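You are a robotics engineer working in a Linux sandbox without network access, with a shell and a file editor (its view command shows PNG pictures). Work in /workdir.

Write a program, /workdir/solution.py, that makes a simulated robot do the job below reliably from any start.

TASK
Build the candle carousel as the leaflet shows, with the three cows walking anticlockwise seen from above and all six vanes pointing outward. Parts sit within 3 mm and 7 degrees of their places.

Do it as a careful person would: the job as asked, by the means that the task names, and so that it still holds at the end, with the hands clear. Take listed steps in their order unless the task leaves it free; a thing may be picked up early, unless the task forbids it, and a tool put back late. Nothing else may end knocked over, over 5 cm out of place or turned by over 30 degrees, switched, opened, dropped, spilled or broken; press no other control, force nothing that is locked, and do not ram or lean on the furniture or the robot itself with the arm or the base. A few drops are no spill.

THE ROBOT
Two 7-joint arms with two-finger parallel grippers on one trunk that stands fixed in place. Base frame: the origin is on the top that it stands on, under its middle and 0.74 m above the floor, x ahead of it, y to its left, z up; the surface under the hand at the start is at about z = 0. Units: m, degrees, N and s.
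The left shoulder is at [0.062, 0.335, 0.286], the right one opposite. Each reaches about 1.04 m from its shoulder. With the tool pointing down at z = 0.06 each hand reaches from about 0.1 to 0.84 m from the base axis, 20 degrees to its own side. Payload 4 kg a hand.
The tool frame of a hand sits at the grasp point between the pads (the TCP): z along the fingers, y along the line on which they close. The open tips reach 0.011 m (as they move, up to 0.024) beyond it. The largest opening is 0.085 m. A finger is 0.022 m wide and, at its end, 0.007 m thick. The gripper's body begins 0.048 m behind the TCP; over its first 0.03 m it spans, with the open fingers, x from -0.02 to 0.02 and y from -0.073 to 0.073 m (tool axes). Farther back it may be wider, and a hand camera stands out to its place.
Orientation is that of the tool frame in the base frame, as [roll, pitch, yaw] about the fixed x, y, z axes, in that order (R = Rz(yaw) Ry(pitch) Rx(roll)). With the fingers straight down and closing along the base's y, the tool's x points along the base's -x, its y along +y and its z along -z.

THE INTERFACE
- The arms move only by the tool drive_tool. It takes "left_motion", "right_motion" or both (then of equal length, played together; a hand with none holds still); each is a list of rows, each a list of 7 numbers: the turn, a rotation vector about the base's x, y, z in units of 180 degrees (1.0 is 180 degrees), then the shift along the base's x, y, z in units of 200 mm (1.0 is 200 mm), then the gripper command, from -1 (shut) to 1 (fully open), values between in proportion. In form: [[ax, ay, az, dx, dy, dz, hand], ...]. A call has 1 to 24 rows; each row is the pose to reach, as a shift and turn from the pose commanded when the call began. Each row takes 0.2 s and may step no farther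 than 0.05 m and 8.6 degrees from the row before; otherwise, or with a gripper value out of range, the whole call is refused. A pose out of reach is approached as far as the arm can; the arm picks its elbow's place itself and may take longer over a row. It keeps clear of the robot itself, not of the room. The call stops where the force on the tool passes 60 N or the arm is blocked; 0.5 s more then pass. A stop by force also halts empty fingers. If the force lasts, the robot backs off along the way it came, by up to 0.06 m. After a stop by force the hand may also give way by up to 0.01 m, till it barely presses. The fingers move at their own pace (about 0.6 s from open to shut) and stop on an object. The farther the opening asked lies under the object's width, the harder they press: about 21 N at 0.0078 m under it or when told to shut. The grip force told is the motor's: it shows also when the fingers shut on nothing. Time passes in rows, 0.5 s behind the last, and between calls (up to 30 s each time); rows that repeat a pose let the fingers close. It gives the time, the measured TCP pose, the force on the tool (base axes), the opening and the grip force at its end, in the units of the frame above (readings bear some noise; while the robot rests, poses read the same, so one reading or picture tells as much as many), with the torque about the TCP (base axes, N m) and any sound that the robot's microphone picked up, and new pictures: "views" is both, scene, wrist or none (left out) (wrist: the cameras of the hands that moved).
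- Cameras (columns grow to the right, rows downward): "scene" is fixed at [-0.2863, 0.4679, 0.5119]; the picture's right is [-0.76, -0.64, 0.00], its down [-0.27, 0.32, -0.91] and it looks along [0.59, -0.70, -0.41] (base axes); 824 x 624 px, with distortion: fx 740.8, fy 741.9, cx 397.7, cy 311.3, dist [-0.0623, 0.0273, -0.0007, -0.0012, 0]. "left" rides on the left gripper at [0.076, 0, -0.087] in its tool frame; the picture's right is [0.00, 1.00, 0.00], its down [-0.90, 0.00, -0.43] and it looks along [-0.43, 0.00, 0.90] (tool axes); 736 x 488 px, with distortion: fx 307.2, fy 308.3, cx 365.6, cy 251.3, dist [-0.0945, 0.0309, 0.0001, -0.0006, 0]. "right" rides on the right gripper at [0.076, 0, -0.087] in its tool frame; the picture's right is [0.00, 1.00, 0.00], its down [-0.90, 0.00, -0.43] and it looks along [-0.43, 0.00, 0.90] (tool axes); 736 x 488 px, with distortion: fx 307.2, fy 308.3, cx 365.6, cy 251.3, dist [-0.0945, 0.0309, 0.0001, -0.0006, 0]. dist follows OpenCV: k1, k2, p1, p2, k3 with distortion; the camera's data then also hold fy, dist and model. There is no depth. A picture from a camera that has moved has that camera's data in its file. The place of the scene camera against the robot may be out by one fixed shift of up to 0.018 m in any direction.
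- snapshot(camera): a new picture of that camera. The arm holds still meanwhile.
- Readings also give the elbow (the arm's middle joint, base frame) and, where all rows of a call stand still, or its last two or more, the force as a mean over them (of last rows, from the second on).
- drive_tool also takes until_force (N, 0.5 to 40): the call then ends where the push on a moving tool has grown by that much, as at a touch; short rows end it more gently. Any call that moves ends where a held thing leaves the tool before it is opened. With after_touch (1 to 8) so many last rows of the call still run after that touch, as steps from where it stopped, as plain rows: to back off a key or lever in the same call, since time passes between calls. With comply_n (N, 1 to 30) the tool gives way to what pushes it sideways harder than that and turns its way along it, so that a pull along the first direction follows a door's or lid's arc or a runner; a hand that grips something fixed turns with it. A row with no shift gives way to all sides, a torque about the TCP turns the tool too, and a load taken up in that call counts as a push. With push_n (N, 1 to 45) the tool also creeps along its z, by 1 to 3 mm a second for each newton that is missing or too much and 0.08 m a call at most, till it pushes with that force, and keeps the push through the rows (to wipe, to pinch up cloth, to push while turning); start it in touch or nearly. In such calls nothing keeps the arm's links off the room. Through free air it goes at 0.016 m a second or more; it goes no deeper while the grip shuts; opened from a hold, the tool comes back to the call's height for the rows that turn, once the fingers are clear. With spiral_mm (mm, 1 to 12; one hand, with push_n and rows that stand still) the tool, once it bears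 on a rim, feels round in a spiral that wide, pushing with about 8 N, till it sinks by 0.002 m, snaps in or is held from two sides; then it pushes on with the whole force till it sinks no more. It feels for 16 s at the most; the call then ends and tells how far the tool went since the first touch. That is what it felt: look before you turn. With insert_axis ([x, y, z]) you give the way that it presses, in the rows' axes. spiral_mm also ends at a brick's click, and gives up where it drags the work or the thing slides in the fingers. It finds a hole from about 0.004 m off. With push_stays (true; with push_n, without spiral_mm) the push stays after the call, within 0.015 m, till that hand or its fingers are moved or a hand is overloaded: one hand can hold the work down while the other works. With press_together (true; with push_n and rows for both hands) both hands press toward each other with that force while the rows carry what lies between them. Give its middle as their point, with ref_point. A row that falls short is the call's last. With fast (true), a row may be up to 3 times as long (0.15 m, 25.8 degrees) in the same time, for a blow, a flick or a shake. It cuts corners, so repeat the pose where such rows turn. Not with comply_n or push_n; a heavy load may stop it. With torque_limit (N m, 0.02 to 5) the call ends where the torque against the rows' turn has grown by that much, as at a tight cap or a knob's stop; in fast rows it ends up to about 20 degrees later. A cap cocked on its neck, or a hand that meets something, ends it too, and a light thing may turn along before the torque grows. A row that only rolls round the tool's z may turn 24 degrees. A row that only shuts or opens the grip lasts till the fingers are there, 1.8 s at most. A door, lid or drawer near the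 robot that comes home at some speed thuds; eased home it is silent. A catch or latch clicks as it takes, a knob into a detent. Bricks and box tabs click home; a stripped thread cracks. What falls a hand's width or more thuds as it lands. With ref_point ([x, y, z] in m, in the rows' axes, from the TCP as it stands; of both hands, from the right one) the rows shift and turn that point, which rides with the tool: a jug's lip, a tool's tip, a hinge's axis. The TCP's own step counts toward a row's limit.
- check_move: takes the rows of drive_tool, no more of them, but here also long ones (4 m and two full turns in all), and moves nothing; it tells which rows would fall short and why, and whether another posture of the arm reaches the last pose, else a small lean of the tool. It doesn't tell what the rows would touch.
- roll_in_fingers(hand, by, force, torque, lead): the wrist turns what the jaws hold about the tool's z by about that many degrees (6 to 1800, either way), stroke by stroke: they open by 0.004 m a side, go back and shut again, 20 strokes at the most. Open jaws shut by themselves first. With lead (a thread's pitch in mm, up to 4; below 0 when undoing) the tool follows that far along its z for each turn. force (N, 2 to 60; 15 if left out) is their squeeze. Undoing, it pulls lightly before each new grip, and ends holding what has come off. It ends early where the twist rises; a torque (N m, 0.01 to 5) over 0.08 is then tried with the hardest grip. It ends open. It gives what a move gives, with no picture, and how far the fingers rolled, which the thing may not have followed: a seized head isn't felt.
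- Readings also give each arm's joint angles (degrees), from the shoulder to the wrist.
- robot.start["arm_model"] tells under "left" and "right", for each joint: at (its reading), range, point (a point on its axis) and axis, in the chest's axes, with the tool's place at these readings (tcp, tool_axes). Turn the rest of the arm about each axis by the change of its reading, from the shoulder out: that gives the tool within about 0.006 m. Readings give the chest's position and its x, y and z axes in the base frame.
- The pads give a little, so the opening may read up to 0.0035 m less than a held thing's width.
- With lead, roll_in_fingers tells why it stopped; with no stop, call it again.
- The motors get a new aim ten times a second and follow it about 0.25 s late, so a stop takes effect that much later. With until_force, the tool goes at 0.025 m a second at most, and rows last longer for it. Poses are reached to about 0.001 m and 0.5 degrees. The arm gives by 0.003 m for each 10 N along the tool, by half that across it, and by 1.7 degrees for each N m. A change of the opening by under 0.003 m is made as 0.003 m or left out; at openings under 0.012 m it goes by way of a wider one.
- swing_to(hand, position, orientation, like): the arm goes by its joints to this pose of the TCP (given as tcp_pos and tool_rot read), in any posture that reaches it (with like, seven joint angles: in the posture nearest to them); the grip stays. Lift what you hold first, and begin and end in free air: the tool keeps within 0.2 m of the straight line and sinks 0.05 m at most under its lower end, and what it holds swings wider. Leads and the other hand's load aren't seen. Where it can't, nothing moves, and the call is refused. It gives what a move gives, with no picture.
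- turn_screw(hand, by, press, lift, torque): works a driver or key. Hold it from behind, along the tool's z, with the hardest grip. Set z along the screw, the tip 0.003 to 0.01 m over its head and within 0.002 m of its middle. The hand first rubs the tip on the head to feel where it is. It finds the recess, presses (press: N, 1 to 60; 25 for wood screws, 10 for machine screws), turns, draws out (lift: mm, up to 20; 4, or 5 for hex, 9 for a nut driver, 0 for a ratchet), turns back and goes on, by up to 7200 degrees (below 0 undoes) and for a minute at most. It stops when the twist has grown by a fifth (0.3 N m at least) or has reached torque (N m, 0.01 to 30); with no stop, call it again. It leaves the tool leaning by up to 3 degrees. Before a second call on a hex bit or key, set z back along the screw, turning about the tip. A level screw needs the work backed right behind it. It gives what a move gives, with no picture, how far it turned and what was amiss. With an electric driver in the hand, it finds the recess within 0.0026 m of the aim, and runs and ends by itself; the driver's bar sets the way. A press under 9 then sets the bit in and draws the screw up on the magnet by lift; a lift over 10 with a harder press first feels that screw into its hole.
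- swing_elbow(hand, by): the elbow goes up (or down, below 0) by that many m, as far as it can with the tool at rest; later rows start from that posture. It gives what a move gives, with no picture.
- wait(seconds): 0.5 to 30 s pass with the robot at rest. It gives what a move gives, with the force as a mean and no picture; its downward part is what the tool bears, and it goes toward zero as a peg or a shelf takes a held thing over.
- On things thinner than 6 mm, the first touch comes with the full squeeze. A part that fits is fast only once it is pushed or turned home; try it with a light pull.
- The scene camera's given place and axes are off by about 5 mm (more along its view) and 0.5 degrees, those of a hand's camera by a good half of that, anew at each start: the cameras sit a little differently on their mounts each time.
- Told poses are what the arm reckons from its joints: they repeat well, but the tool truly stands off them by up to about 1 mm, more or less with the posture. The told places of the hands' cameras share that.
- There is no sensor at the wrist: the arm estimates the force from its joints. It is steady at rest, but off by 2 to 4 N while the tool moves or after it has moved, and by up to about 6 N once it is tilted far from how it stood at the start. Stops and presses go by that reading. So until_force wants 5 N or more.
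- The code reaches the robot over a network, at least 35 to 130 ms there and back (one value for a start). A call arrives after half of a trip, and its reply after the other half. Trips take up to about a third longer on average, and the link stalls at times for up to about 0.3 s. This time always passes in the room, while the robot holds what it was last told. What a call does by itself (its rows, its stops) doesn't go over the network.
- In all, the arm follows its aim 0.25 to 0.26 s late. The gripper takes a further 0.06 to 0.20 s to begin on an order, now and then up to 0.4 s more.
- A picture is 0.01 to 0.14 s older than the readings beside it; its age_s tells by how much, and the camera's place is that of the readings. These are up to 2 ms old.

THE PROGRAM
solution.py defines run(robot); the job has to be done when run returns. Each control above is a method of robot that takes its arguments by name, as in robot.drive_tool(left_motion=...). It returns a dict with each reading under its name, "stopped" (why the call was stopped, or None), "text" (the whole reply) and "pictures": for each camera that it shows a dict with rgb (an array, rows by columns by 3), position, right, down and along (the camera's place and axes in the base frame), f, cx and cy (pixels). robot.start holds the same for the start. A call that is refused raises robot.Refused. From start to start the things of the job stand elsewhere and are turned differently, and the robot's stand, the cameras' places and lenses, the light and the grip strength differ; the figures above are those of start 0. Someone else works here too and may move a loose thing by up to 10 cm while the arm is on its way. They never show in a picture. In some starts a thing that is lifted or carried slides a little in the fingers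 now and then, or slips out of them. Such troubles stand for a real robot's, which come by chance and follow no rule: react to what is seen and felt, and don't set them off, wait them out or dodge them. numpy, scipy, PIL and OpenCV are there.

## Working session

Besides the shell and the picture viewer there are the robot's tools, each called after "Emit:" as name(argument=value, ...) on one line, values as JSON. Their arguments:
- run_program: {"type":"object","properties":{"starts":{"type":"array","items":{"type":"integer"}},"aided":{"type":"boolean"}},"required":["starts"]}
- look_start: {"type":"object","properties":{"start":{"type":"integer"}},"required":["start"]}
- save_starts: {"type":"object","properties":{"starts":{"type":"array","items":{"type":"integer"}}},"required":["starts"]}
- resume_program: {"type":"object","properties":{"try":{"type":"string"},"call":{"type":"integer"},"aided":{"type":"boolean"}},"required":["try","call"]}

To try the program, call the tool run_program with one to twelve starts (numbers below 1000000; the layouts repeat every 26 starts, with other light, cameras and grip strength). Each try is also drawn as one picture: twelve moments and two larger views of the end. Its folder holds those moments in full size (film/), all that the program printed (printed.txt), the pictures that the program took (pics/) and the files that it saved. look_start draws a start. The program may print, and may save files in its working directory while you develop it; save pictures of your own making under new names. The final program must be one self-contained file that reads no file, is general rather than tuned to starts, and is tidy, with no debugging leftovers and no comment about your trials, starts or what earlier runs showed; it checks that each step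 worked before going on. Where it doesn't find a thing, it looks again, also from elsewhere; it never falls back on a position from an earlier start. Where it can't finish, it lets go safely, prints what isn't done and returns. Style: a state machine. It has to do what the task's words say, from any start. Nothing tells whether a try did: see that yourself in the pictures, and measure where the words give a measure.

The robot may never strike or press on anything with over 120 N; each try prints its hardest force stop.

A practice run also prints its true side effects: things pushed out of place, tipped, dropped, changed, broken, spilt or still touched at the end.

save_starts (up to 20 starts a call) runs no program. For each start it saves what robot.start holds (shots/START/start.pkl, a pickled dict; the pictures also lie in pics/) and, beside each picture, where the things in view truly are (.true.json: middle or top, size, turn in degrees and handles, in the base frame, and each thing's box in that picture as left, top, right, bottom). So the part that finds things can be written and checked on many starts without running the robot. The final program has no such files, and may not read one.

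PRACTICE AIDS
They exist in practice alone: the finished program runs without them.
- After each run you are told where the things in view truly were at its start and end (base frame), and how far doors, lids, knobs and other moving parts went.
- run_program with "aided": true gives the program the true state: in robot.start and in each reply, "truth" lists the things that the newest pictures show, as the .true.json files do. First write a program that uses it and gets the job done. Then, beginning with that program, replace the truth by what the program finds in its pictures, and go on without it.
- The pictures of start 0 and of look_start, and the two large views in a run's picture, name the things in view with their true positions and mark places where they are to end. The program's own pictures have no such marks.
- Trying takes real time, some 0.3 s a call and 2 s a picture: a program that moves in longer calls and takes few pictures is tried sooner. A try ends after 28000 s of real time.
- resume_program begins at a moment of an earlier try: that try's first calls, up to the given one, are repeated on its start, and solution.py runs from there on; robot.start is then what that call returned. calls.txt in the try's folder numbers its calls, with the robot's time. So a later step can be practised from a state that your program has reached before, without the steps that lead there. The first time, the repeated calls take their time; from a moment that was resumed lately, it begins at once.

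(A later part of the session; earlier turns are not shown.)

View /workdir/tmp/m.png

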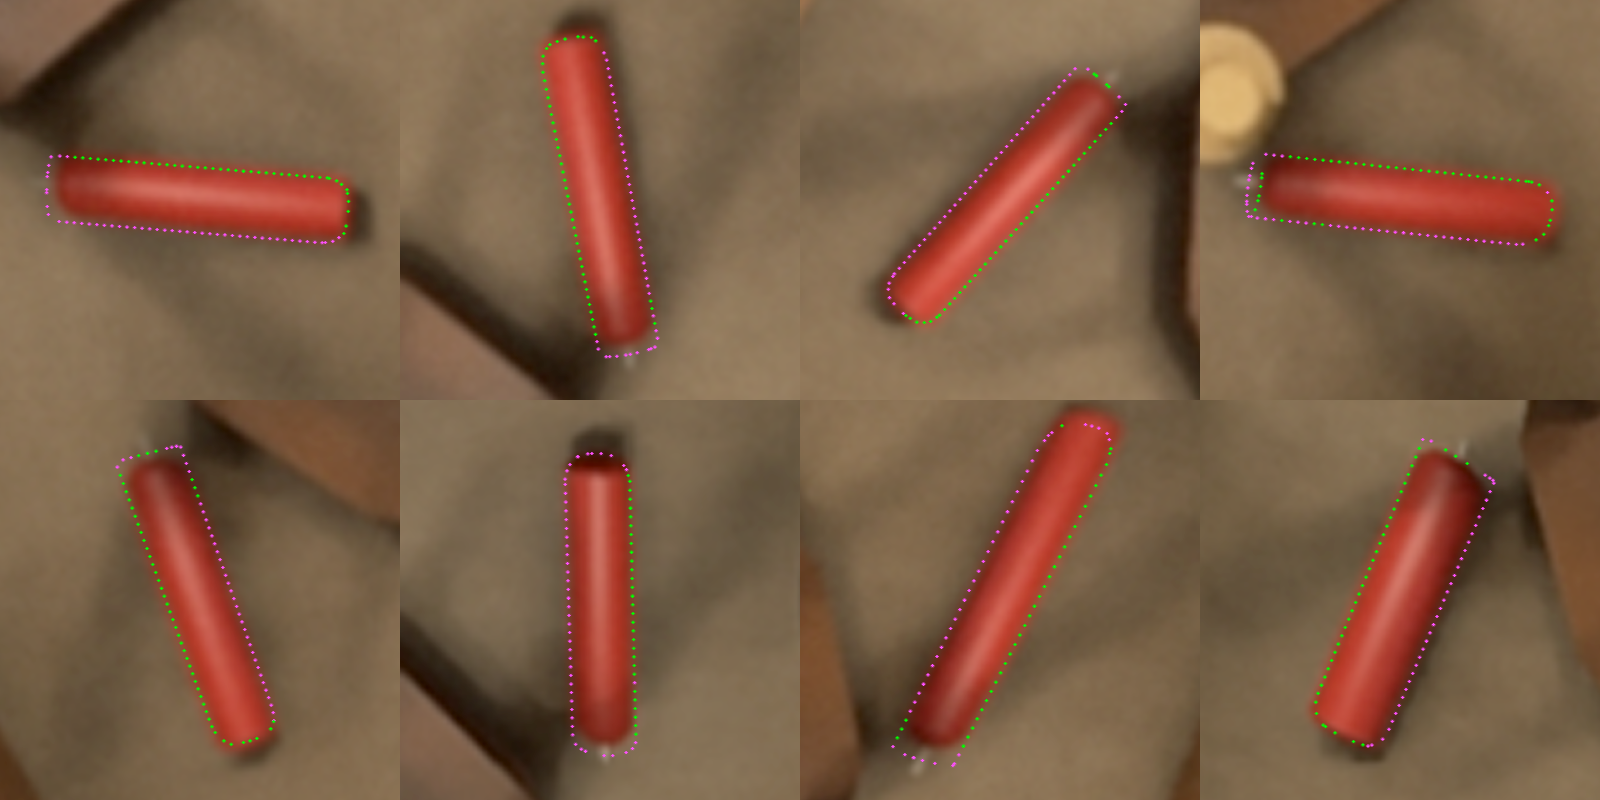

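```bash
cd /workdir && export OPENBLAS_NUM_THREADS=1 && ls runs | tail -30 | tr '\n' ' '; ls runs/027_start244 | sed 's/[0-9]\{4\}//' | sort | uniq -c; grep -n -i "candle" runs/027_start244/log.txt | head -60; cat dev/x_dev.py
```

```text
025_start4 025_start42 025_start56 025_start82 025_start86 025_start94 026_start209 026_start212 026_start214 026_start215 026_start216 026_start217 026_start219 026_start221 026_start222 026_start223 026_start226 026_start229 027_start234 027_start235 027_start236 027_start237 027_start239 027_start244 027_start246 027_start248 027_start251 027_start253 027_start254 027_start259       1 calls.pkl
      1 calls.txt
      1 film
      1 film.png
      1 log.txt
      1 pics
      1 printed.txt
    411 snap.pkl
      1 solution.py
     72 state.pkl
2:[0 0s 0r] DROPS ['candle', 'pillar', 'cow']
201:[785 1416s 1962r] PICK right candle at [ 356.32 -397.74   44.65] up[0.   0.02 1.  ] cost 0.97 w14 o28 z[ 0.  0. -1.] x[-0. -1.  0.] tip[ 0.  0. 26.]
202:[791 1433s 1975r]   sight candle (0.3 1.1 -0.6 / 0.5 -0.4 0.1) s0.74/c0.66 s0.66/c0.79
204:[796 1439s 1982r]   measure 1 candle (-0.2 -0.4 -0.4 / -1.2 0.2 0.2) s0.80/c0.33
206:[797 1441s 1985r] DROP candle right [ 351.89 -244.82   87.7 ]
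207:[799 1444s 1988r] TROUBLE the candle slipped in the right hand
211:[852 1563s 2194r] PICK right candle at [ 296.67 -398.67   44.53] up[-0. -0.  1.] cost 1.31 w14 o28 z[ 0.  0. -1.] x[-0.87 -0.5   0.  ] tip[ 0.  0. 26.]
212:[857 1605s 2222r]   sight candle (0.0 1.2 0.2 / 0.2 -0.8 0.1) s0.79/c0.48 s0.73/c0.75
214:[862 1611s 2229r]   measure 1 candle (0.1 0.8 -0.2 / -0.1 -0.7 0.2) s0.77/c0.20
216:[869 1626s 2251r]   measure 2 candle (-0.5 -0.3 0.7 / 0.1 0.4 -0.4) s0.77/c0.37 parent (-0.1 0.3 0.6 / -0.0 0.2 0.0) s0.83 | off (-0.0 0.3 41.8 / 0.3 -0.5 -0.5)
218:[872 1628s 2256r]   measure 2 candle (-0.4 -0.6 0.7 / 0.1 -0.5 -0.0) s0.81/c0.50 parent (-0.4 0.1 -0.3 / -0.1 0.1 0.1) s0.81 | off (-0.2 -0.0 20.8 / -0.6 0.1 -0.1)
219:[875 1630s 2260r]    fine 2 candle (0.1 0.2 0.1 / 0.3 -0.3 -0.0) s0.72/c0.00 parent (0.3 -0.0 0.0 / -0.0 0.0 -0.1) s0.78 | off (-0.0 0.5 16.5 / -0.2 -0.2 -0.0)
220:[878 1632s 2265r]    fine 2 candle (-0.2 -0.1 0.1 / 0.1 -0.1 0.0) s0.78/c0.00 parent (0.0 0.1 -0.1 / -0.1 -0.0 0.0) s0.80 | off (0.6 -0.3 16.1 / -0.2 -0.2 -0.0)
221:[881 1633s 2269r]    fine 2 candle (0.0 0.0 0.2 / 0.1 -0.1 0.0) s0.80/c0.00 parent (-0.0 -0.0 -0.0 / -0.0 -0.0 0.0) s0.80 | off (0.6 -0.1 16.4 / -0.4 -0.2 -0.0)
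222:[884 1634s 2273r]    fine 2 candle (-0.1 -0.0 0.2 / 0.0 -0.0 0.0) s0.81/c0.00 parent (0.0 -0.1 -0.0 / -0.0 -0.0 -0.0) s0.80 | off (0.6 0.0 16.6 / -0.4 -0.2 0.0)
223:[887 1636s 2278r]    fine 2 candle (-0.1 0.1 0.0 / 0.1 0.1 0.0) s0.77/c0.00 parent (-0.0 0.1 -0.0 / 0.0 0.0 0.0) s0.78 | off (0.2 0.5 16.7 / 0.2 0.0 -0.1)
224:[903 1649s 2303r]   ENTER candle 0 [0. 0. 0.] IN (-0.4 0.2 1.3 / -0.0 -0.1 0.0)
226:[907 1652s 2310r]   measure 2 candle (0.2 0.0 -1.5 / -0.1 -0.3 -0.1) s0.85/c0.19 parent (0.0 -0.0 0.3 / 0.0 -0.0 0.0) s0.82 | off (-0.5 -0.0 -0.6 / -0.3 0.2 -0.1)
228:[907 1652s 2345r] PICK right candle at [ 305.29 -239.53    3.94] up[ 1.   0.  -0.1] cost 6.29 w14 o28 z[-0.97  0.    0.26] x[-0.26  0.   -0.97] tip[-2.9   0.    0.78]
229:[912 1679s 2366r]   sight candle (-1.6 1.1 2.9 / 0.6 4.6 1.4) s0.74/c0.90 s0.75/c0.91
231:[912 1679s 2371r] PICK right candle at [ 302.68 -238.11    3.77] up[ 1.   -0.   -0.02] cost 7.69 w14 o28 z[-1.  0. -0.] x[ 0.  0. -1.] tip[-3.  0. -7.]
232:[914 1683s 2376r]   sight candle (-0.9 -0.2 -0.5 / 0.1 0.5 0.3) s0.64/c0.92 s0.58/c0.89
234:[919 1690s 2383r]   measure 1 candle (1.7 -0.2 -0.3 / -0.4 -0.1 0.1) s0.82/c0.73
236:[926 1706s 2405r]   measure 2 candle (2.0 0.0 -1.1 / 0.5 -0.3 0.1) s0.79/c0.47
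237:[929 1709s 2412r]   measure 2 candle (1.1 -0.1 -1.1 / -0.1 0.6 0.5) s0.75/c0.54
239:[934 1716s 2421r]   measure 1 candle (0.1 0.6 -0.2 / 1.1 -0.6 -0.1) s0.82/c0.72
241:[944 1746s 2461r]   measure 2 candle (-0.7 0.5 -0.0 / -0.7 -0.1 0.4) s0.84/c0.41 parent (-0.8 -0.9 -0.6 / 0.1 -0.1 -0.0) s0.88 | off (-0.3 -0.3 42.6 / -0.6 -0.1 0.3)
243:[947 1749s 2467r]   measure 2 candle (-0.4 -0.3 0.6 / -0.1 -0.3 -0.3) s0.82/c0.45 parent (-0.0 -0.3 0.3 / 0.0 -0.0 -0.0) s0.88 | off (-0.0 -0.3 20.9 / -0.0 -0.4 -0.5)
244:[950 1751s 2472r]    fine 2 candle (0.2 0.0 -0.0 / 0.5 -0.1 0.0) s0.76/c0.00 parent (-0.0 -0.1 -0.2 / 0.0 0.0 0.0) s0.87 | off (0.1 0.1 16.1 / 0.5 0.3 -0.0)
245:[965 1763s 2489r]   ENTER candle 0 [0. 0. 0.] IN (0.6 0.1 0.9 / 0.6 0.3 -0.0)
247:[969 1766s 2497r]   measure 2 candle (0.2 -0.0 -2.0 / -0.7 0.1 -0.1) s0.87/c0.45 parent (0.4 0.3 0.0 / -0.1 -0.0 0.0) s0.85 | off (0.3 -0.1 -1.1 / -0.0 -0.0 -0.1)
# development hooks: logging, stored surveys, saved states
import base64,pickle,time,zlib
np.set_printoptions(precision=2,suppress=True,linewidth=200)
KINDS={k.name:k for k in list(globals().values()) if isinstance(k,Kind)}
SEATS=[s for st in STEPS for s in st]
_log=open('log.txt','w');_calls=open('calls.pkl','wb');_t0=time.time();_B=[None];_n=[0]
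def LOG(*a):
    print(f"[{_n[0]} {_B[0].link.reading['clock']:.0f}s {time.time()-_t0:.0f}r]",*a,file=_log,flush=True)
_call=Link.call
def call(self,name,**k):
    try: r=_call(self,name,**k)
    except Trouble as t:
        LOG('  REFUSED',name,k,t,[np.degrees(h.joints) for h in _B[0].hands]);raise
    _n[0]+=1;pickle.dump((_n[0],name,k,{a:v for a,v in r.items() if a!='pictures'}),_calls);_calls.flush()
    if name=='snapshot':
        h=[h for h in _B[0].hands if h.side==k['camera']][0]
        pickle.dump(dict(side=h.side,reading={k:v for k,v in self.reading.items() if k not in('pictures','text')},state=state_of(_B[0]),picture=r['pictures'][h.side]),open(f'snap{_n[0]:04d}.pkl','wb'))
    if r.get('stopped'): LOG('  STOPPED',name,r['stopped'],k.get('like',''),[np.degrees(h.joints) for h in _B[0].hands] if name=='swing_to' else '')
    return r
Link.call=call
def rel(a,b):
    t=inverse(b)@a;return '('+' '.join(f'{x:.1f}' for x in t[:3,3]*1e3)+' / '+' '.join(f'{x:.1f}' for x in np.degrees(rotation_vector(t)))+')'
_sight=Builder.sight
def sight(self,hand,part,*a):
    p=part.place;_in[0]=[]
    try: return _sight(self,hand,part,*a)
    finally: LOG('  sight',part.kind.name,rel(part.place,p),*_in[0]);_in[0]=None
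Builder.sight=sight
_track=track;_in=[None]
def track(things,*a):
    _track(things,*a)
    if _in[0] is not None: _in[0].append(f's{things[0].support:.2f}/c{things[0].cover:.2f}'+''.join(f'+{t.support:.2f}' for t in things[1:]))
_measure=Builder.measure
def measure(self,part,hands,seat=None,afresh=True):
    p,q=part.place,seat and self.scene.parent(seat).place
    _in[0]=[]
    try: _measure(self,part,hands,seat,afresh)
    finally: tr,_in[0]=_in[0],None;LOG('  measure' if afresh else '   fine',len(hands),part.kind.name,rel(part.place,p),f's{part.support:.2f}/c{part.cover:.2f}',*(('parent',rel(self.scene.parent(seat).place,q),f's{self.scene.parent(seat).support:.2f} | off',rel(part.place@inverse(self.plan.same),self.scene.goal(seat))) if seat else ()),*(tr if len(tr)>afresh or part.support<.6 else ()))
Builder.measure=measure
_enter=Builder.enter
def enter(self,gate,aside):
    r=_enter(self,gate,aside);LOG('  ENTER',self.holder.part.kind.name,gate,aside*1e3,'IN' if r else 'rim',rel(self.holder.part.place@inverse(self.plan.same),self.scene.goal(self.plan.seat)));return r
Builder.enter=enter
_drive=Arm.drive;_low=[None]
def drive(self,targets,**o):
    r=_drive(self,targets,**o)
    if _low[0] is not None:
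        pl=_B[0].plan;g=_B[0].scene.goal(pl.seat)@pl.same if isinstance(pl,Fitting) else pl.tool if isinstance(pl,Drag) else pl.place
        LOG('   step',((self.part.place if self.part else self.tool)[:3,3]-g[:3,3])*1e3,'lag',(self.tool[:3,3]-self.aim[:3,3])*1e3,'F',self.read('wrist_force')-_low[0])
    return r
Arm.drive=drive
_lower=Hand.lower
def lower(self,*a):
    _low[0]=self.read('wrist_force') if STEPLOG else None
    try: return _lower(self,*a)
    finally: _low[0]=None
Hand.lower=lower;STEPLOG=True
def state_of(b):
    sc=b.scene;ix=sc.things.index
    return dict(wall=sc.wall,things=[(t.kind.name,t.place) for t in sc.things],built={SEATS.index(s):ix(t) for s,t in sc.built.items()},
      lens=[h.lens.offset for h in b.hands],flags={k:getattr(b,k) for k in('to_build','surveyed','passes','setbacks')},tones=[h.lens.table_tone for h in b.hands],
      hands=[dict(part=ix(h.part) if h.part else None,grasp=h.grasp.columns if h.grasp else None,opening=h.opening,aim=h.aim) for h in b.hands])
def restore(b,d):
    sc=b.scene;sc.wall=d['wall'];sc.things=[Thing(KINDS[n],T) for n,T in d['things']];sc.built={SEATS[i]:sc.things[j] for i,j in d.get('built',{}).items()}
    b.__dict__.update(d.get('flags',{}))
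    for h,o,t in zip(b.hands,d['lens'],d['tones']): h.lens.offset,h.lens.table_tone=o,t
    for h,x in zip(b.hands,d.get('hands',())):
        h.opening,h.aim=x['opening'],x['aim']
        if x['part'] is not None: h.part,h.grasp=sc.things[x['part']],Grasps(*x['grasp']);h.load=h.part.kind.solids.at(inverse(h.grasp.tools[0]))
def describe(p):
    if p is None: return ''
    if isinstance(p,Drag): return f'{p.hand.side} {p.part.kind.name} at {p.part.middle*1e3} way {p.way*1e3} cost {p.cost:.2f} z{p.tool[:3,2]}'
    g=p.grasp;s=f'cost {p.cost:.2f} w{g.widths[0]*1e3:.0f} o{g.openings[0]*1e3:.0f} z{g.tools[0][:3,2]} x{g.tools[0][:3,0]} tip{apply(g.tools[0],tip_reach(g.widths[0])*Z)*1e3}'
    if isinstance(p,Pick): s=f'{p.hand.side} {p.part.kind.name}{"" if p.to_build else " ASIDE"} at {p.part.middle*1e3} up{p.part.place[2,:3]} '+s
    if isinstance(p,Fitting): s=f'seat {SEATS.index(p.seat)} '+s
    return s
def wrap(name):
    f=getattr(Builder,name)
    def g(self):
        LOG(name.upper(),describe(self.plan) if name in('pick','drag','pass_on','carry') else '')
        if name in('choose','examine','survey','recover','finish'):
            pickle.dump(dict(state_of(self),name=name,n=_n[0],reading={k:v for k,v in self.link.reading.items() if k not in('pictures','text')}),open(f'state{_n[0]:04d}.pkl','wb'))
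        try: return f(self)
        except Trouble as t: LOG('TROUBLE',t);raise
    setattr(Builder,name,g)
for _s in ('survey','choose','drag','pick','examine','pass_on','carry','insert','square_up','release','lay_down','recover','finish','give_up'):
    if hasattr(Builder,_s): wrap(_s)
def DEV_SKIP(robot): return ()
def run(robot):
    if RESUME:
        st=dict(RESUME['reading']);st.update(robot.start);st['pictures']={s:dict(RESUME['lenses'][s],rgb=np.zeros((488,736,3),'u1')) for s in('left','right')}
        class R:
            start=st;Refused=robot.Refused
            def __getattr__(s,n): return getattr(robot,n)
        b=_B[0]=Builder(R());restore(b,RESUME);_n[0]=RESUME['n'];state=getattr(b,RESUME['name'])
    else:
        b=_B[0]=Builder(robot);key=np.r_[robot.start['left_tcp_pos'],robot.start['right_tcp_pos']]
        d=min(STOCK,key=lambda d:norm(d['key']-key),default=None)
        if d and norm(d['key']-key)<.002: restore(b,d);state=b.choose
        else: state=b.survey
    for k in DEV_SKIP(robot): [st.clear() for st in STEPS if st and st[0].kind.name==k]
    global MOST_TROUBLES;MOST_TROUBLES=globals().get('DEV_TROUBLES',6)
    b.run(state);LOG('END',len(b.scene.built));print('built',len(b.scene.built),'troubles',b.troubles,'calls',_n[0],f'real {time.time()-_t0:.0f}','MB',__import__('resource').getrusage(0).ru_maxrss//1000)
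```

```bash
cd /workdir && grep -v -E "step|fine|CHOOSE|EXAMINE|INSERT|RELEASE" runs/027_start246/log.txt | awk -F'[][ ]' '$2>=615 && $2<=1330' | cut -c1-190; cat tmp/x_drop.py
```

```text
[619 1072s 1441r]   sight candle (1.1 0.3 -1.4 / 0.1 0.6 -0.4) s0.80/c0.74 s0.76/c0.80
[624 1078s 1448r]   measure 1 candle (0.1 -0.2 -0.4 / 0.0 1.3 -0.1) s0.78/c0.54
[624 1078s 1449r] CARRY seat 7 cost 0.41 w14 o28 z[ 0.02 -0.   -1.  ] x[1.   0.   0.02] tip[-0.68 -0.02 26.5 ]
[625 1081s 1453r] DROP candle right [213.23  50.79 237.31]
[627 1084s 1455r] TROUBLE the candle slipped in the right hand
[627 1084s 1455r] RECOVER 
[629 1086s 1457r] SURVEY 
[680 1198s 1594r] PICK left candle at [ 226.48 -318.55   45.61] up[-0.01  0.    1.  ] cost 1.27 w14 o28 z[ 0.  0. -1.] x[ 0.87 -0.5   0.  ] tip[ 0.  0. 26.]
[686 1223s 1613r]   sight candle (-0.4 -0.7 0.4 / 0.2 0.5 -0.0) s0.78/c0.63 s0.68/c0.63
[691 1230s 1620r]   measure 1 candle (0.5 -0.3 -0.2 / 0.1 0.2 0.0) s0.80/c0.35
[691 1230s 1620r] CARRY seat 7 cost 0.43 w14 o28 z[-0. -0. -1.] x[ 0.87 -0.5   0.  ] tip[-0.26  0.18 25.86]
[698 1243s 1644r]   measure 2 candle (0.2 -0.5 1.3 / -1.1 -0.0 0.5) s0.79/c0.65 parent (-1.0 0.3 -0.1 / 0.1 0.1 -0.1) s0.80 | off (0.3 -0.6 43.4 / -0.6 1.0 0.4)
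[701 1246s 1650r]   measure 2 candle (-0.2 0.3 0.0 / 1.7 1.0 -0.2) s0.77/c0.45 parent (0.3 -0.2 -0.2 / -0.0 0.0 0.0) s0.76 | off (-0.7 0.4 20.0 / 1.9 -0.9 -0.4)
[732 1266s 1695r]   ENTER candle 0 [0. 0. 0.] IN (-0.7 0.1 1.2 / 0.0 -0.2 -0.1)
[736 1269s 1706r]   measure 2 candle (-0.1 0.3 -1.9 / 0.0 0.4 -0.5) s0.77/c0.58 parent (-0.1 0.2 0.3 / -0.1 -0.0 -0.1) s0.83 | off (-0.3 0.2 -1.0 / 0.4 -0.0 -0.6)
[736 1269s 1763r] DRAG right candle at [168.4   66.14   2.09] way [22.98 19.28  0.  ] cost 14.66 z[-0.31 -0.   -0.95]
[743 1301s 1794r]   sight candle (1.9 1.1 1.6 / -0.2 2.3 -0.7) s0.77/c0.89 s0.76/c0.90
[752 1312s 1808r]   sight candle (11.0 -4.4 6.8 / 2.9 -14.1 -9.9) s0.65/c0.69 s0.67/c0.60
[752 1312s 1836r] PICK right candle at [183.09  85.12  10.45] up[ 0.97  0.   -0.26] cost 4.20 w14 o28 z[-0.97  0.    0.26] x[-0.26  0.   -0.97] tip[-5.86  0.   -2.57]
[755 1337s 1859r]   sight candle (-1.1 0.4 -0.3 / 1.4 1.2 -0.1) s0.58/c0.56 s0.64/c0.64
[758 1342s 1864r] TROUBLE the right hand shut to 0 mm instead of 14
[758 1342s 1864r] RECOVER 
[760 1345s 1867r] SURVEY 
[816 1466s 2029r] DRAG right candle at [178.95  91.41   0.7 ] way [ 28.19 -10.26   0.  ] cost 15.15 z[ 0. -0. -1.]
[821 1506s 2060r]   sight candle (0.0 0.0 0.0 / 0.0 0.0 0.0) s0.50/c0.84 s0.55/c0.85
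[821 1506s 2060r] TROUBLE the candle is not where it was expected
[821 1506s 2060r] RECOVER 
[822 1508s 2061r] SURVEY 
[881 1638s 2245r] DRAG right candle at [178.55  91.62   2.51] way [ 15.   -25.98   0.  ] cost 15.07 z[ 0.  0. -1.]
[887 1678s 2275r]   sight candle (0.0 0.0 0.0 / 0.0 0.0 0.0) s0.36/c0.02 s0.47/c-0.09
[887 1678s 2275r] TROUBLE the candle is not where it was expected
[887 1678s 2275r] RECOVER 
[888 1679s 2277r] SURVEY 
[938 1801s 2439r] DRAG right candle at [180.12  91.17   3.11] way [ 28.19 -10.26   0.  ] cost 15.22 z[ 0. -0. -1.]
[944 1840s 2470r]   sight candle (2.3 1.7 1.5 / 0.4 -1.1 0.2) s0.58/c0.81 s0.63/c0.86
[953 1851s 2481r]   sight candle (3.4 -7.2 -3.4 / -1.8 -5.0 -2.6) s0.68/c0.74 s0.72/c0.74
[953 1851s 2484r] PICK right candle at [208.49  86.11   6.63] up[ 1.   -0.   -0.09] cost 15.20 w14 o28 z[-1.  0. -0.] x[ 0.  0. -1.] tip[-4.  0. 29.]
[956 1859s 2493r]   sight candle (-2.1 -0.5 -0.3 / 1.4 1.6 0.4) s0.57/c0.89 s0.60/c0.90
[956 1859s 2552r] DRAG right candle at [208.47  87.22   5.13] way [-15.   -25.98   0.  ] cost 7.42 z[-0.53  0.   -0.85]
[960 1891s 2575r]   sight candle (0.0 0.0 0.0 / 0.0 0.0 0.0) s0.48/c0.68 s0.47/c0.75
[960 1891s 2575r] TROUBLE the candle is not where it was expected
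[960 1891s 2575r] RECOVER 
[961 1892s 2576r] SURVEY 
[1014 2014s 2721r] DRAG right candle at [204.89  87.28   2.28] way [23.49 -8.55  0.  ] cost 18.86 z[-0.37  0.37 -0.85]
[1021 2064s 2757r]   sight candle (-1.1 0.1 0.0 / -0.2 -1.8 -1.3) s0.59/c0.24 s0.61/c0.29
[1025 2069s 2763r]   STOPPED drive_tool stopped in row 4 (right hand): the force on the tool changed by as much as was asked; the commanded pose now lies on the row's line, as far along as t
[1027 2072s 2768r]   sight candle (-9.8 2.2 1.2 / -1.1 6.6 -22.1) s0.78/c0.51 s0.73/c0.54
[1027 2072s 2808r] TROUBLE no candle can be reached
[1027 2072s 2808r] RECOVER 
[1028 2102s 2830r] SURVEY 
[1078 2216s 2990r] DRAG right candle at [209.21  86.2    2.82] way [ 12.5  -21.65   0.  ] cost 17.39 z[ 0. -0. -1.]
[1084 2258s 3022r]   sight candle (0.6 -0.4 1.6 / 1.1 -1.1 -0.2) s0.65/c0.85 s0.61/c0.87
[1092 2268s 3035r]   sight candle (1.7 4.1 2.3 / -0.1 -1.5 2.7) s0.79/c0.89 s0.81/c0.90
[1092 2268s 3038r] PICK right candle at [218.04  70.88   4.09] up[ 1.    0.   -0.06] cost 6.49 w14 o28 z[-1.  0. -0.] x[ 0.  0. -1.] tip[-3.  0. -4.]
[1095 2273s 3044r]   sight candle (-2.4 0.6 0.2 / -0.2 5.6 0.2) s0.77/c0.89 s0.76/c0.89
[1095 2273s 3070r] DRAG right candle at [218.19  71.53   3.75] way [30.  0.  0.] cost 14.60 z[ 0. -0. -1.]
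[1098 2302s 3093r]   sight candle (0.7 -1.7 -3.6 / -1.0 0.1 0.6) s0.68/c0.90 s0.65/c0.93
[1107 2313s 3105r]   sight candle (-0.8 -2.9 5.1 / -0.4 -2.6 -4.7) s0.79/c0.88 s0.76/c0.90
[1107 2313s 3140r] DRAG right candle at [245.18  68.26   2.85] way [ -5.21 -29.54   0.  ] cost 13.45 z[ 0.  0. -1.]
[1109 2346s 3168r]   sight candle (0.1 0.6 -0.8 / -0.1 -0.8 -0.1) s0.74/c0.82 s0.69/c0.84
[1118 2356s 3180r]   sight candle (8.8 3.6 5.2 / 7.0 -27.5 -5.9) s0.77/c0.87 s0.75/c0.78
[1118 2356s 3185r] PICK right candle at [239.16  42.04   1.48] up[ 0.87 -0.   -0.48] cost 4.14 w14 o28 z[-0.87  0.    0.5 ] x[0.5  0.   0.87] tip[-4.33  0.    2.5 ]
[1121 2363s 3193r]   sight candle (-1.5 4.6 45.5 / 173.6 0.4 -0.3) s0.60/c0.84 s0.74/c0.93
[1121 2363s 3196r] PICK right candle at [237.89  44.64  -1.36] up[0.88 0.   0.48] cost 4.71 w14 o28 z[-0.77  0.   -0.64] x[ 0.64  0.   -0.77] tip[ 0.96  0.   30.32]
[1124 2368s 3201r]   sight candle (0.0 0.0 0.0 / 0.0 0.0 0.0) s0.45/c0.88 s0.47/c0.90
[1124 2368s 3201r] TROUBLE the candle is not where it was expected
[1124 2368s 3201r] RECOVER 
[1124 2368s 3201r] SURVEY 
[1179 2502s 3380r] DRAG right candle at [235.2   43.83   2.63] way [  5.21 -29.54   0.  ] cost 13.74 z[ 0.  0. -1.]
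[1185 2544s 3412r]   sight candle (0.3 -0.2 -4.4 / -0.2 1.5 -0.7) s0.71/c0.84 s0.67/c0.79
[1185 2544s 3414r] PICK right candle at [239.25  42.24   3.7 ] up[ 1.    0.   -0.02] cost 7.41 w14 o28 z[-1.  0. -0.] x[-0.  0.  1.] tip[-3.  0. -7.]
[1188 2550s 3420r]   sight candle (-3.9 1.3 2.9 / -1.8 2.8 -0.6) s0.60/c0.90 s0.62/c0.88
[1188 2550s 3451r] DRAG right candle at [237.27  45.06   0.82] way [  5.21 -29.54   0.  ] cost 13.52 z[ 0.  0. -1.]
[1191 2576s 3472r]   sight candle (1.1 -2.1 -2.6 / 0.9 0.7 -0.1) s0.71/c0.79 s0.70/c0.84
[1200 2586s 3484r]   sight candle (8.3 3.6 15.4 / 13.6 -31.1 2.3) s0.74/c0.86 s0.73/c0.84
[1200 2586s 3488r] PICK right candle at [232.46  15.28   0.18] up[ 0.88 -0.   -0.47] cost 4.50 w14 o28 z[-0.97  0.    0.26] x[0.26 0.   0.97] tip[-5.86  0.   -2.57]
[1203 2593s 3495r]   sight candle (6.0 5.9 39.0 / 169.5 2.2 -18.6) s0.62/c0.78 s0.73/c0.86
[1203 2593s 3538r] DRAG right candle at [234.48  17.48   2.8 ] way [89.27 32.49  0.  ] cost 7.69 z[-0.22 -0.22 -0.95]
[1207 2628s 3565r]   sight candle (-1.9 4.5 -2.5 / 6.1 1.1 0.3) s0.62/c0.92 s0.65/c0.92
[1216 2641s 3580r]   sight candle (0.0 0.0 0.0 / 0.0 0.0 0.0) s0.23/c-0.95 s0.23/c-0.96
[1216 2641s 3580r] TROUBLE the candle is not where it was expected
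[1216 2641s 3580r] RECOVER 
[1217 2643s 3582r] SURVEY 
[1271 2764s 3733r] DRAG right candle at [241.11  52.53   1.84] way [ -5.21 -29.54   0.  ] cost 13.61 z[ 0. -0. -1.]
[1277 2805s 3763r]   sight candle (3.5 -0.7 40.8 / 179.5 0.9 -5.9) s0.70/c0.70 s0.74/c0.81
[1277 2805s 3765r] PICK right candle at [242.44  51.22   4.02] up[ 1.   -0.   -0.02] cost 7.00 w14 o28 z[-1.  0. -0.] x[-0.  0.  1.] tip[-3.  0. -0.]
[1280 2810s 3770r]   sight candle (-0.5 -1.2 -1.9 / 0.1 5.0 0.2) s0.83/c0.87 s0.86/c0.87
[1285 2816s 3778r]   measure 1 candle (1.0 0.4 0.5 / 0.1 2.2 0.1) s0.79/c0.52
[1285 2816s 3780r] PASS_ON cost 3.80 w14 o28 z[ 0.  0. -1.] x[0.87 0.5  0.  ] tip[ 0.  0. 26.]
[1293 2839s 3811r]   measure 2 candle (-0.7 -0.3 -0.8 / -0.3 -2.7 0.4) s0.83/c0.60
[1296 2842s 3817r]   measure 2 candle (-1.0 -0.0 0.7 / -0.1 -0.6 -0.4) s0.78/c0.48
[1301 2848s 3826r]   measure 1 candle (2.3 0.4 1.1 / 0.2 -1.9 -0.1) s0.78/c0.32
[1301 2848s 3826r] CARRY seat 6 cost 0.48 w14 o28 z[-0.03 -0.01 -1.  ] x[ 0.86  0.5  -0.03] tip[-1.96 -0.92 24.68]
[1312 2873s 3863r]   measure 2 candle (0.6 0.0 3.9 / 0.1 1.7 0.4) s0.77/c0.56 parent (-0.6 -0.2 -0.4 / 0.1 -0.1 -0.0) s0.86 | off (0.5 1.2 45.9 / -1.4 0.9 0.1)
[1315 2876s 3868r]   measure 2 candle (0.5 0.3 0.2 / -0.3 0.5 0.3) s0.80/c0.50 parent (-0.1 0.5 -0.3 / 0.1 0.0 0.1) s0.86 | off (0.7 0.2 20.4 / -0.5 0.1 0.4)
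# practice only: lets held parts fall, to exercise the recovery
DEV_TROUBLES=40;STEPLOG=False
_drops=None;_rng=None
_swing=Arm.swing
def swing(self,q):
    global _drops,_rng
    if _drops is None:
        _rng=np.random.default_rng(int(abs(self.link.robot.start['left_tcp_pos'][0])*1e4)+int(abs(self.link.robot.start['right_tcp_pos'][1])*1e4)*10000)
        kinds=[PLATTER,COW,PILLAR,CANDLE,CROSSBAR,HUB,VANE];w=np.array([3,4,6,6,4,4,8.])
        _drops=[kinds[i] for i in _rng.choice(7,3,replace=False,p=w/w.sum())]
        LOG('DROPS',[k.name for k in _drops])
    _swing(self,q)
    if self.part and not self.other.part and self.part.kind in _drops and _rng.random()<0.4:
        _drops.remove(self.part.kind)
        LOG('DROP',self.part.kind.name,self.side,self.part.middle*1e3)
        g=2*min(self.width+0.015,OPEN)/OPEN-1
        self.link.call('drive_tool',**{self.side+'_motion':[[0]*6+[g]]*4})
        self.link.call('drive_tool',**{self.side+'_motion':[[0]*6+[-1]]*2})
        self.moved()
Arm.swing=swing
```

```bash
cd /workdir && cat src/j_grasps.py
```

```text
# ------------------------------------------------------------------ ways to hold a part

STAND_OFF = 0.05
ROUND = range(0, 360, 15)


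def patch(x, y, z):
    """Points spread over a face or line; each coordinate is a number or a range in millimetres."""
    spans = [np.linspace(*span, 5) if np.ndim(span) else [span] for span in (x, y, z)]
    return MM * np.array(list(itertools.product(*spans)), float)


def pinch(one, other, closing, back, pitches=ROUND, turns=(0,), final=False, cost=0.0, depths=(-2, 0.5, 3, 6, 10), sides=(-9, -5, 0, 5, 9)):
    """Grasps in which the pads close along an axis on two faces. The hand stands toward back, pitched about
    that axis; the point between the faces lies so many millimetres deep and aside on the pads."""
    middle, width = (one.mean(0) + other.mean(0)) / 2, round(abs((one.mean(0) - other.mean(0)) @ closing), 4)
    tip, grasps = tip_reach(width), []
    for pitch, sign, depth, side in itertools.product(pitches, (1, -1), depths, sides):
        z = -apply(turn(closing, pitch), back)
        tool = frame(z, sign * np.cross(closing, z), middle) @ shift((side * MM, 0, depth * MM - tip))
        held = min(np.minimum(tip - seen[:, 2], 0.011 - np.abs(seen[:, 0])).max() for seen in (apply(inverse(tool), face) for face in (one, other)))
        if held > 2.4 * MM:
            grasps += [(turn(Z, degrees) @ tool, width, cost + np.interp(held / MM, (2.4, 4.5, 7), (2, 0.5, 0)) + 0.03 * abs(side), final) for degrees in turns]
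    return grasps


def across(axis, half, x, y, z):
    """Two faces that lie so far to either side of a patch."""
    return patch(x, y, z) + half * MM * axis, patch(x, y, z) - half * MM * axis, axis


def root_edges(degrees):
    """The two long edges of a vane's root that the pads meet when they close at this roll, and the direction of the hand."""
    closing = apply(turn(X, degrees), Y)
    corner = np.sign(closing) * [0, 4.8, 6.2]
    return *(patch((1, 19), sign * corner[1], 6.2 + sign * corner[2]) for sign in (1, -1)), closing, np.cross(X, closing)


HALF, SLOPES = range(0, 180, 15), (-135, -120, -90, -60, -45, 45, 60, 90, 120, 135)
FAMILIES = {
    PLATTER: [pinch(*across(Y, 4, 0, 0, (106, 130)), Z, [0], HALF, True, 0, [18], [0]),
              pinch(*across(Y, 4, 0, 0, (90, 120)), Z, [-60, -40, -20, 20, 40, 60], HALF[::2], True, 0.5, [5, 12], [0]),
              pinch(*across(Y, 4, 0, 0, (40, 60)), Z, [-90, -60, 60, 90], HALF[::2], False, 1, [8], [0])],
    COW: [pinch(patch(23.4, (-4, 4), 22.7), patch(-18.7, (-4, 4), (19, 24)), X, Z, final=True),
          pinch(*across(Y, 6, (-14, 6), 0, (15, 25)), Z, final=True, cost=0.2, depths=(3, 8, 12), sides=(-5, 0, 5)),
          pinch(patch(14.2, (-5, 5), 1.4), patch(-20.8, (-5, 5), 1.4), X, Z, cost=0.6, sides=(-7, 0, 7)),
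          pinch(*across(Y, 6.9, (-14, 8), 0, 1.4), -Z, range(-60, 61, 15), cost=0.8, depths=(3, 6), sides=[0]),
          pinch(patch((-5, 5), (-2, 2), 28), patch((-5, 5), (-2, 2), -9), Z, Y, cost=0.8, depths=(3, 6), sides=[0])],
    PILLAR: [pinch(*across(Y, 9, 0, 0, (98, 112)), Z, range(-20, 21, 10), HALF, True, 0, [10], [0]),
             pinch(*across(Y, 7, 0, 0, (45, 70)), Z, SLOPES, HALF[::2], True, 0.5, (0.5, 4, 8), (-5, 0, 5))],
    CANDLE: [pinch(*across(Y, 7, 0, 0, (28, 48)), Z, range(-30, 31, 15), HALF, True, 0, [12], [0]),
             pinch(*across(Y, 7, 0, 0, (22, 46)), Z, SLOPES, HALF[::2], True, 0.5, (0.5, 4, 8), (-5, 0, 5)),
             pinch(*across(Y, 7, 0, 0, (30, 46)), Z, [-50, -40, 40, 50], [0], True, 1, (3.2, 4.2), (-7.5, -6.5, 6.5, 7.5)),
             pinch(*across(Y, 7, 0, 0, (-8, 8)), Z, [-120, -105, -90, -75, -60, 60, 75, 90, 105, 120], [0], False, 0, (3, 4, 5), (-7, -4, 0, 4, 7))],
    CROSSBAR: [pinch(*across(Y, 12, (x - 9, x + 9), 0, (2, 10)), Z, final=True, cost=abs(x) / 60, depths=(0.5, 3.5), sides=[0])
               for x in (-40, -20, 0, 20, 40)]
    + [pinch(*across(Z, 6, (x - 9, x + 9), (-9, 9), 6), Y, cost=1, depths=(-2, 6), sides=[0]) for x in (-30, 30)],
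    HUB: [pinch(*across(X, 27, 0, (-9, 9), (3, 22)), Z, turns=(0, 60, 120), final=True, depths=(-2, 2, 7), sides=(-5, 0, 5)),
          pinch(*across(Z, 12.5, (-20, 20), (-20, 20), 12.5), X, ROUND[::2], cost=1, depths=(-10, 0), sides=[0])],
    VANE: [pinch(*across(Y, 4.8, (-3, 15.5), 0, (1.5, 11)), Z, final=True, depths=(0.5, 3, 5), sides=(-6, -3, 0, 3, 6)),
           pinch(apply(BLADE, patch(71.8, (-9, 9), 0)), patch(-4.9, (-3.5, 3.5), (2, 11)), X, Z, cost=0.3),
           pinch(patch((-2, 2), (-2, 2), 12.4), patch((-2, 2), (-2, 2), -8.6), Z, Y, cost=0.6, depths=(2, 4), sides=(-5, 0, 5)),
           pinch(*across(Z, 6.2, (8, 24), (-4, 4), 6.2), Y, cost=0.6, depths=(0.5, 3), sides=(-2, 0)),
           pinch(*across(X, 3, 0, (-2, 2), (-7.5, -2)), Z, cost=2.2, depths=(0.5, 3), sides=(-8, -4, 0, 4, 8)),
           pinch(*(apply(BLADE, patch((46, 64), (-12, 12), z)) for z in (1, -1)), BLADE[:3, 2], BLADE[:3, 1],
                 cost=0.8, depths=(-6, 0, 6), sides=[0]),
           pinch(*across(Y, 4.8, (16, 32), 0, (1, 5)), -Z, range(-45, 46, 15), cost=1, depths=(1, 2.5), sides=(-4, 0, 4))]
    + [pinch(*root_edges(roll), [side + pitch for side in (0, 180) for pitch in range(-45, 46, 15)],
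             cost=1.2 if roll == 52 else 1.8, depths=(3, 5, 7), sides=(-8, -4, 0, 4, 8)) for roll in (18, 35, 52, 72, 110, 128, 155)]}


class Grasps:
    """Ways to hold a part: tool poses in its frame, the widths held and opened to, and which can build it in."""

    def __init__(self, *columns):
        self.columns = self.tools, self.widths, self.openings, self.costs, self.final = [np.asarray(column) for column in columns]

    def __getitem__(self, chosen):
        return Grasps(*(column[np.atleast_1d(chosen)] for column in self.columns))

    def __len__(self):
        return len(self.costs)

    def __add__(self, other):
        return Grasps(*map(np.concatenate, zip(self.columns, other.columns)))

    def best(self, costs, each, most=1000):
        """The indices of the cheapest grasps, with only so many from each direction."""
        ways = np.column_stack([self.tools[:, :3, 1:3].reshape(-1, 6).round(2), 10 * self.widths]) + 0.0
        ways, counts, chosen = np.unique(ways, axis=0, return_inverse=True)[1].ravel(), collections.Counter(), []
        for i in np.argsort(costs, kind="stable")[:np.isfinite(costs).sum()]:
            counts[ways[i]] += 1
            if counts[ways[i]] <= each:
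                chosen.append(i)
        return np.array(chosen[:most], int)

    def gaps(self, place, world, openings, steps):
        """The least gap of the hand to the world, at these steps along the tool."""
        gaps = np.full(len(self), 0.012)
        for opening, step in itertools.product(np.unique(openings), steps):
            which = np.flatnonzero((openings == opening) & (gaps > -0.002))
            gaps[which] = np.minimum(gaps[which], clearance(hand_solids(opening), place @ self.tools[which] @ shift(step * Z), world, 0.012))
        return gaps

    def room(self, place, world):
        """The least gap of the hand while it comes, shuts and lifts, or the other way round."""
        return np.min([self.gaps(place, world, self.openings, [0, -0.02, -STAND_OFF]), self.gaps(place, world, self.widths, [0]),
                       self.gaps(shift(0.025 * Z) @ place, world, self.widths, [0])], 0)

    def strain(self, place, world, most_lean=70):
        """What speaks against holding a part so at a place: nearness to other things, and lean."""
        lean = np.degrees(np.arccos(np.clip(-(place @ self.tools)[:, 2, 2], -1, 1)))
        strain, good = np.full(len(self), np.inf), lean < most_lean
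        gaps = self[good].room(place, world)
        strain[good] = np.where(gaps > 0.8 * MM, 0.002 / np.maximum(gaps, 0.5 * MM) + (lean[good] / 50) ** 2, np.inf)
        return strain

    def building(self, kind, place, world):
        """The strain of building a part in at a place, and more as far as it is hidden there from the hand's camera."""
        strain, marks = self.strain(place, world, 55), apply(shift(0.012 * Z) @ place, kind.shape.patches[0][::6])
        hiding = Hulls.around(world.only(norm(world.poses[:, :3, 3] - place[:3, 3]) < 0.16))
        for i in np.flatnonzero(np.isfinite(strain)):
            strain[i] += 3 * hiding.hide(marks, apply(shift(0.012 * Z) @ place @ self.tools[i], CAMERA[:3, 3]), MM).mean()
        return strain

    def passing(self, takers):
        """What speaks against passing the part from each of these grasps to each of the takers."""
        strain = np.full((len(self), len(takers)), np.inf)
        for i, (tool, opening) in enumerate(zip(self.tools, self.openings)):
            apart = np.degrees(np.arccos(np.clip(takers.tools[:, :3, 2] @ tool[:3, 2], -1, 1)))
            good = np.flatnonzero(apart > 65)
            giver = join([hand_solids(self.widths[i]), hand_solids(opening), finger_solids(opening).at(shift(-0.02 * Z))]).at(tool)
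            gaps = np.minimum(takers[good].gaps(np.eye(4), giver, takers.openings[good], [0, -0.02, -STAND_OFF]),
                              takers[good].gaps(np.eye(4), giver, takers.widths[good], [0]))
            strain[i, good] = np.where(gaps > 3 * MM, 0.008 / np.maximum(gaps, MM) + ((apart[good] - 100) / 80) ** 2, np.inf)
        return strain


@functools.cache
def grasps_of(kind):
    grasps = Grasps(*zip(*[(tool, width, min(width + 2 * spare, OPEN), cost + extra, final)
                           for family in FAMILIES[kind] for tool, width, cost, final in family
                           for spare, extra in ((0.007, 0), (0.003, 0.5), (0.002, 1.2))[:2 + (kind is VANE)] if not extra or width < 0.075]))
    return grasps[(grasps.gaps(np.eye(4), kind.solids, grasps.widths + 3.7 * MM, [0]) > MM)
                  & (grasps.gaps(np.eye(4), kind.solids, grasps.openings, [0.003, -0.015, -0.03]) > MM)]
```

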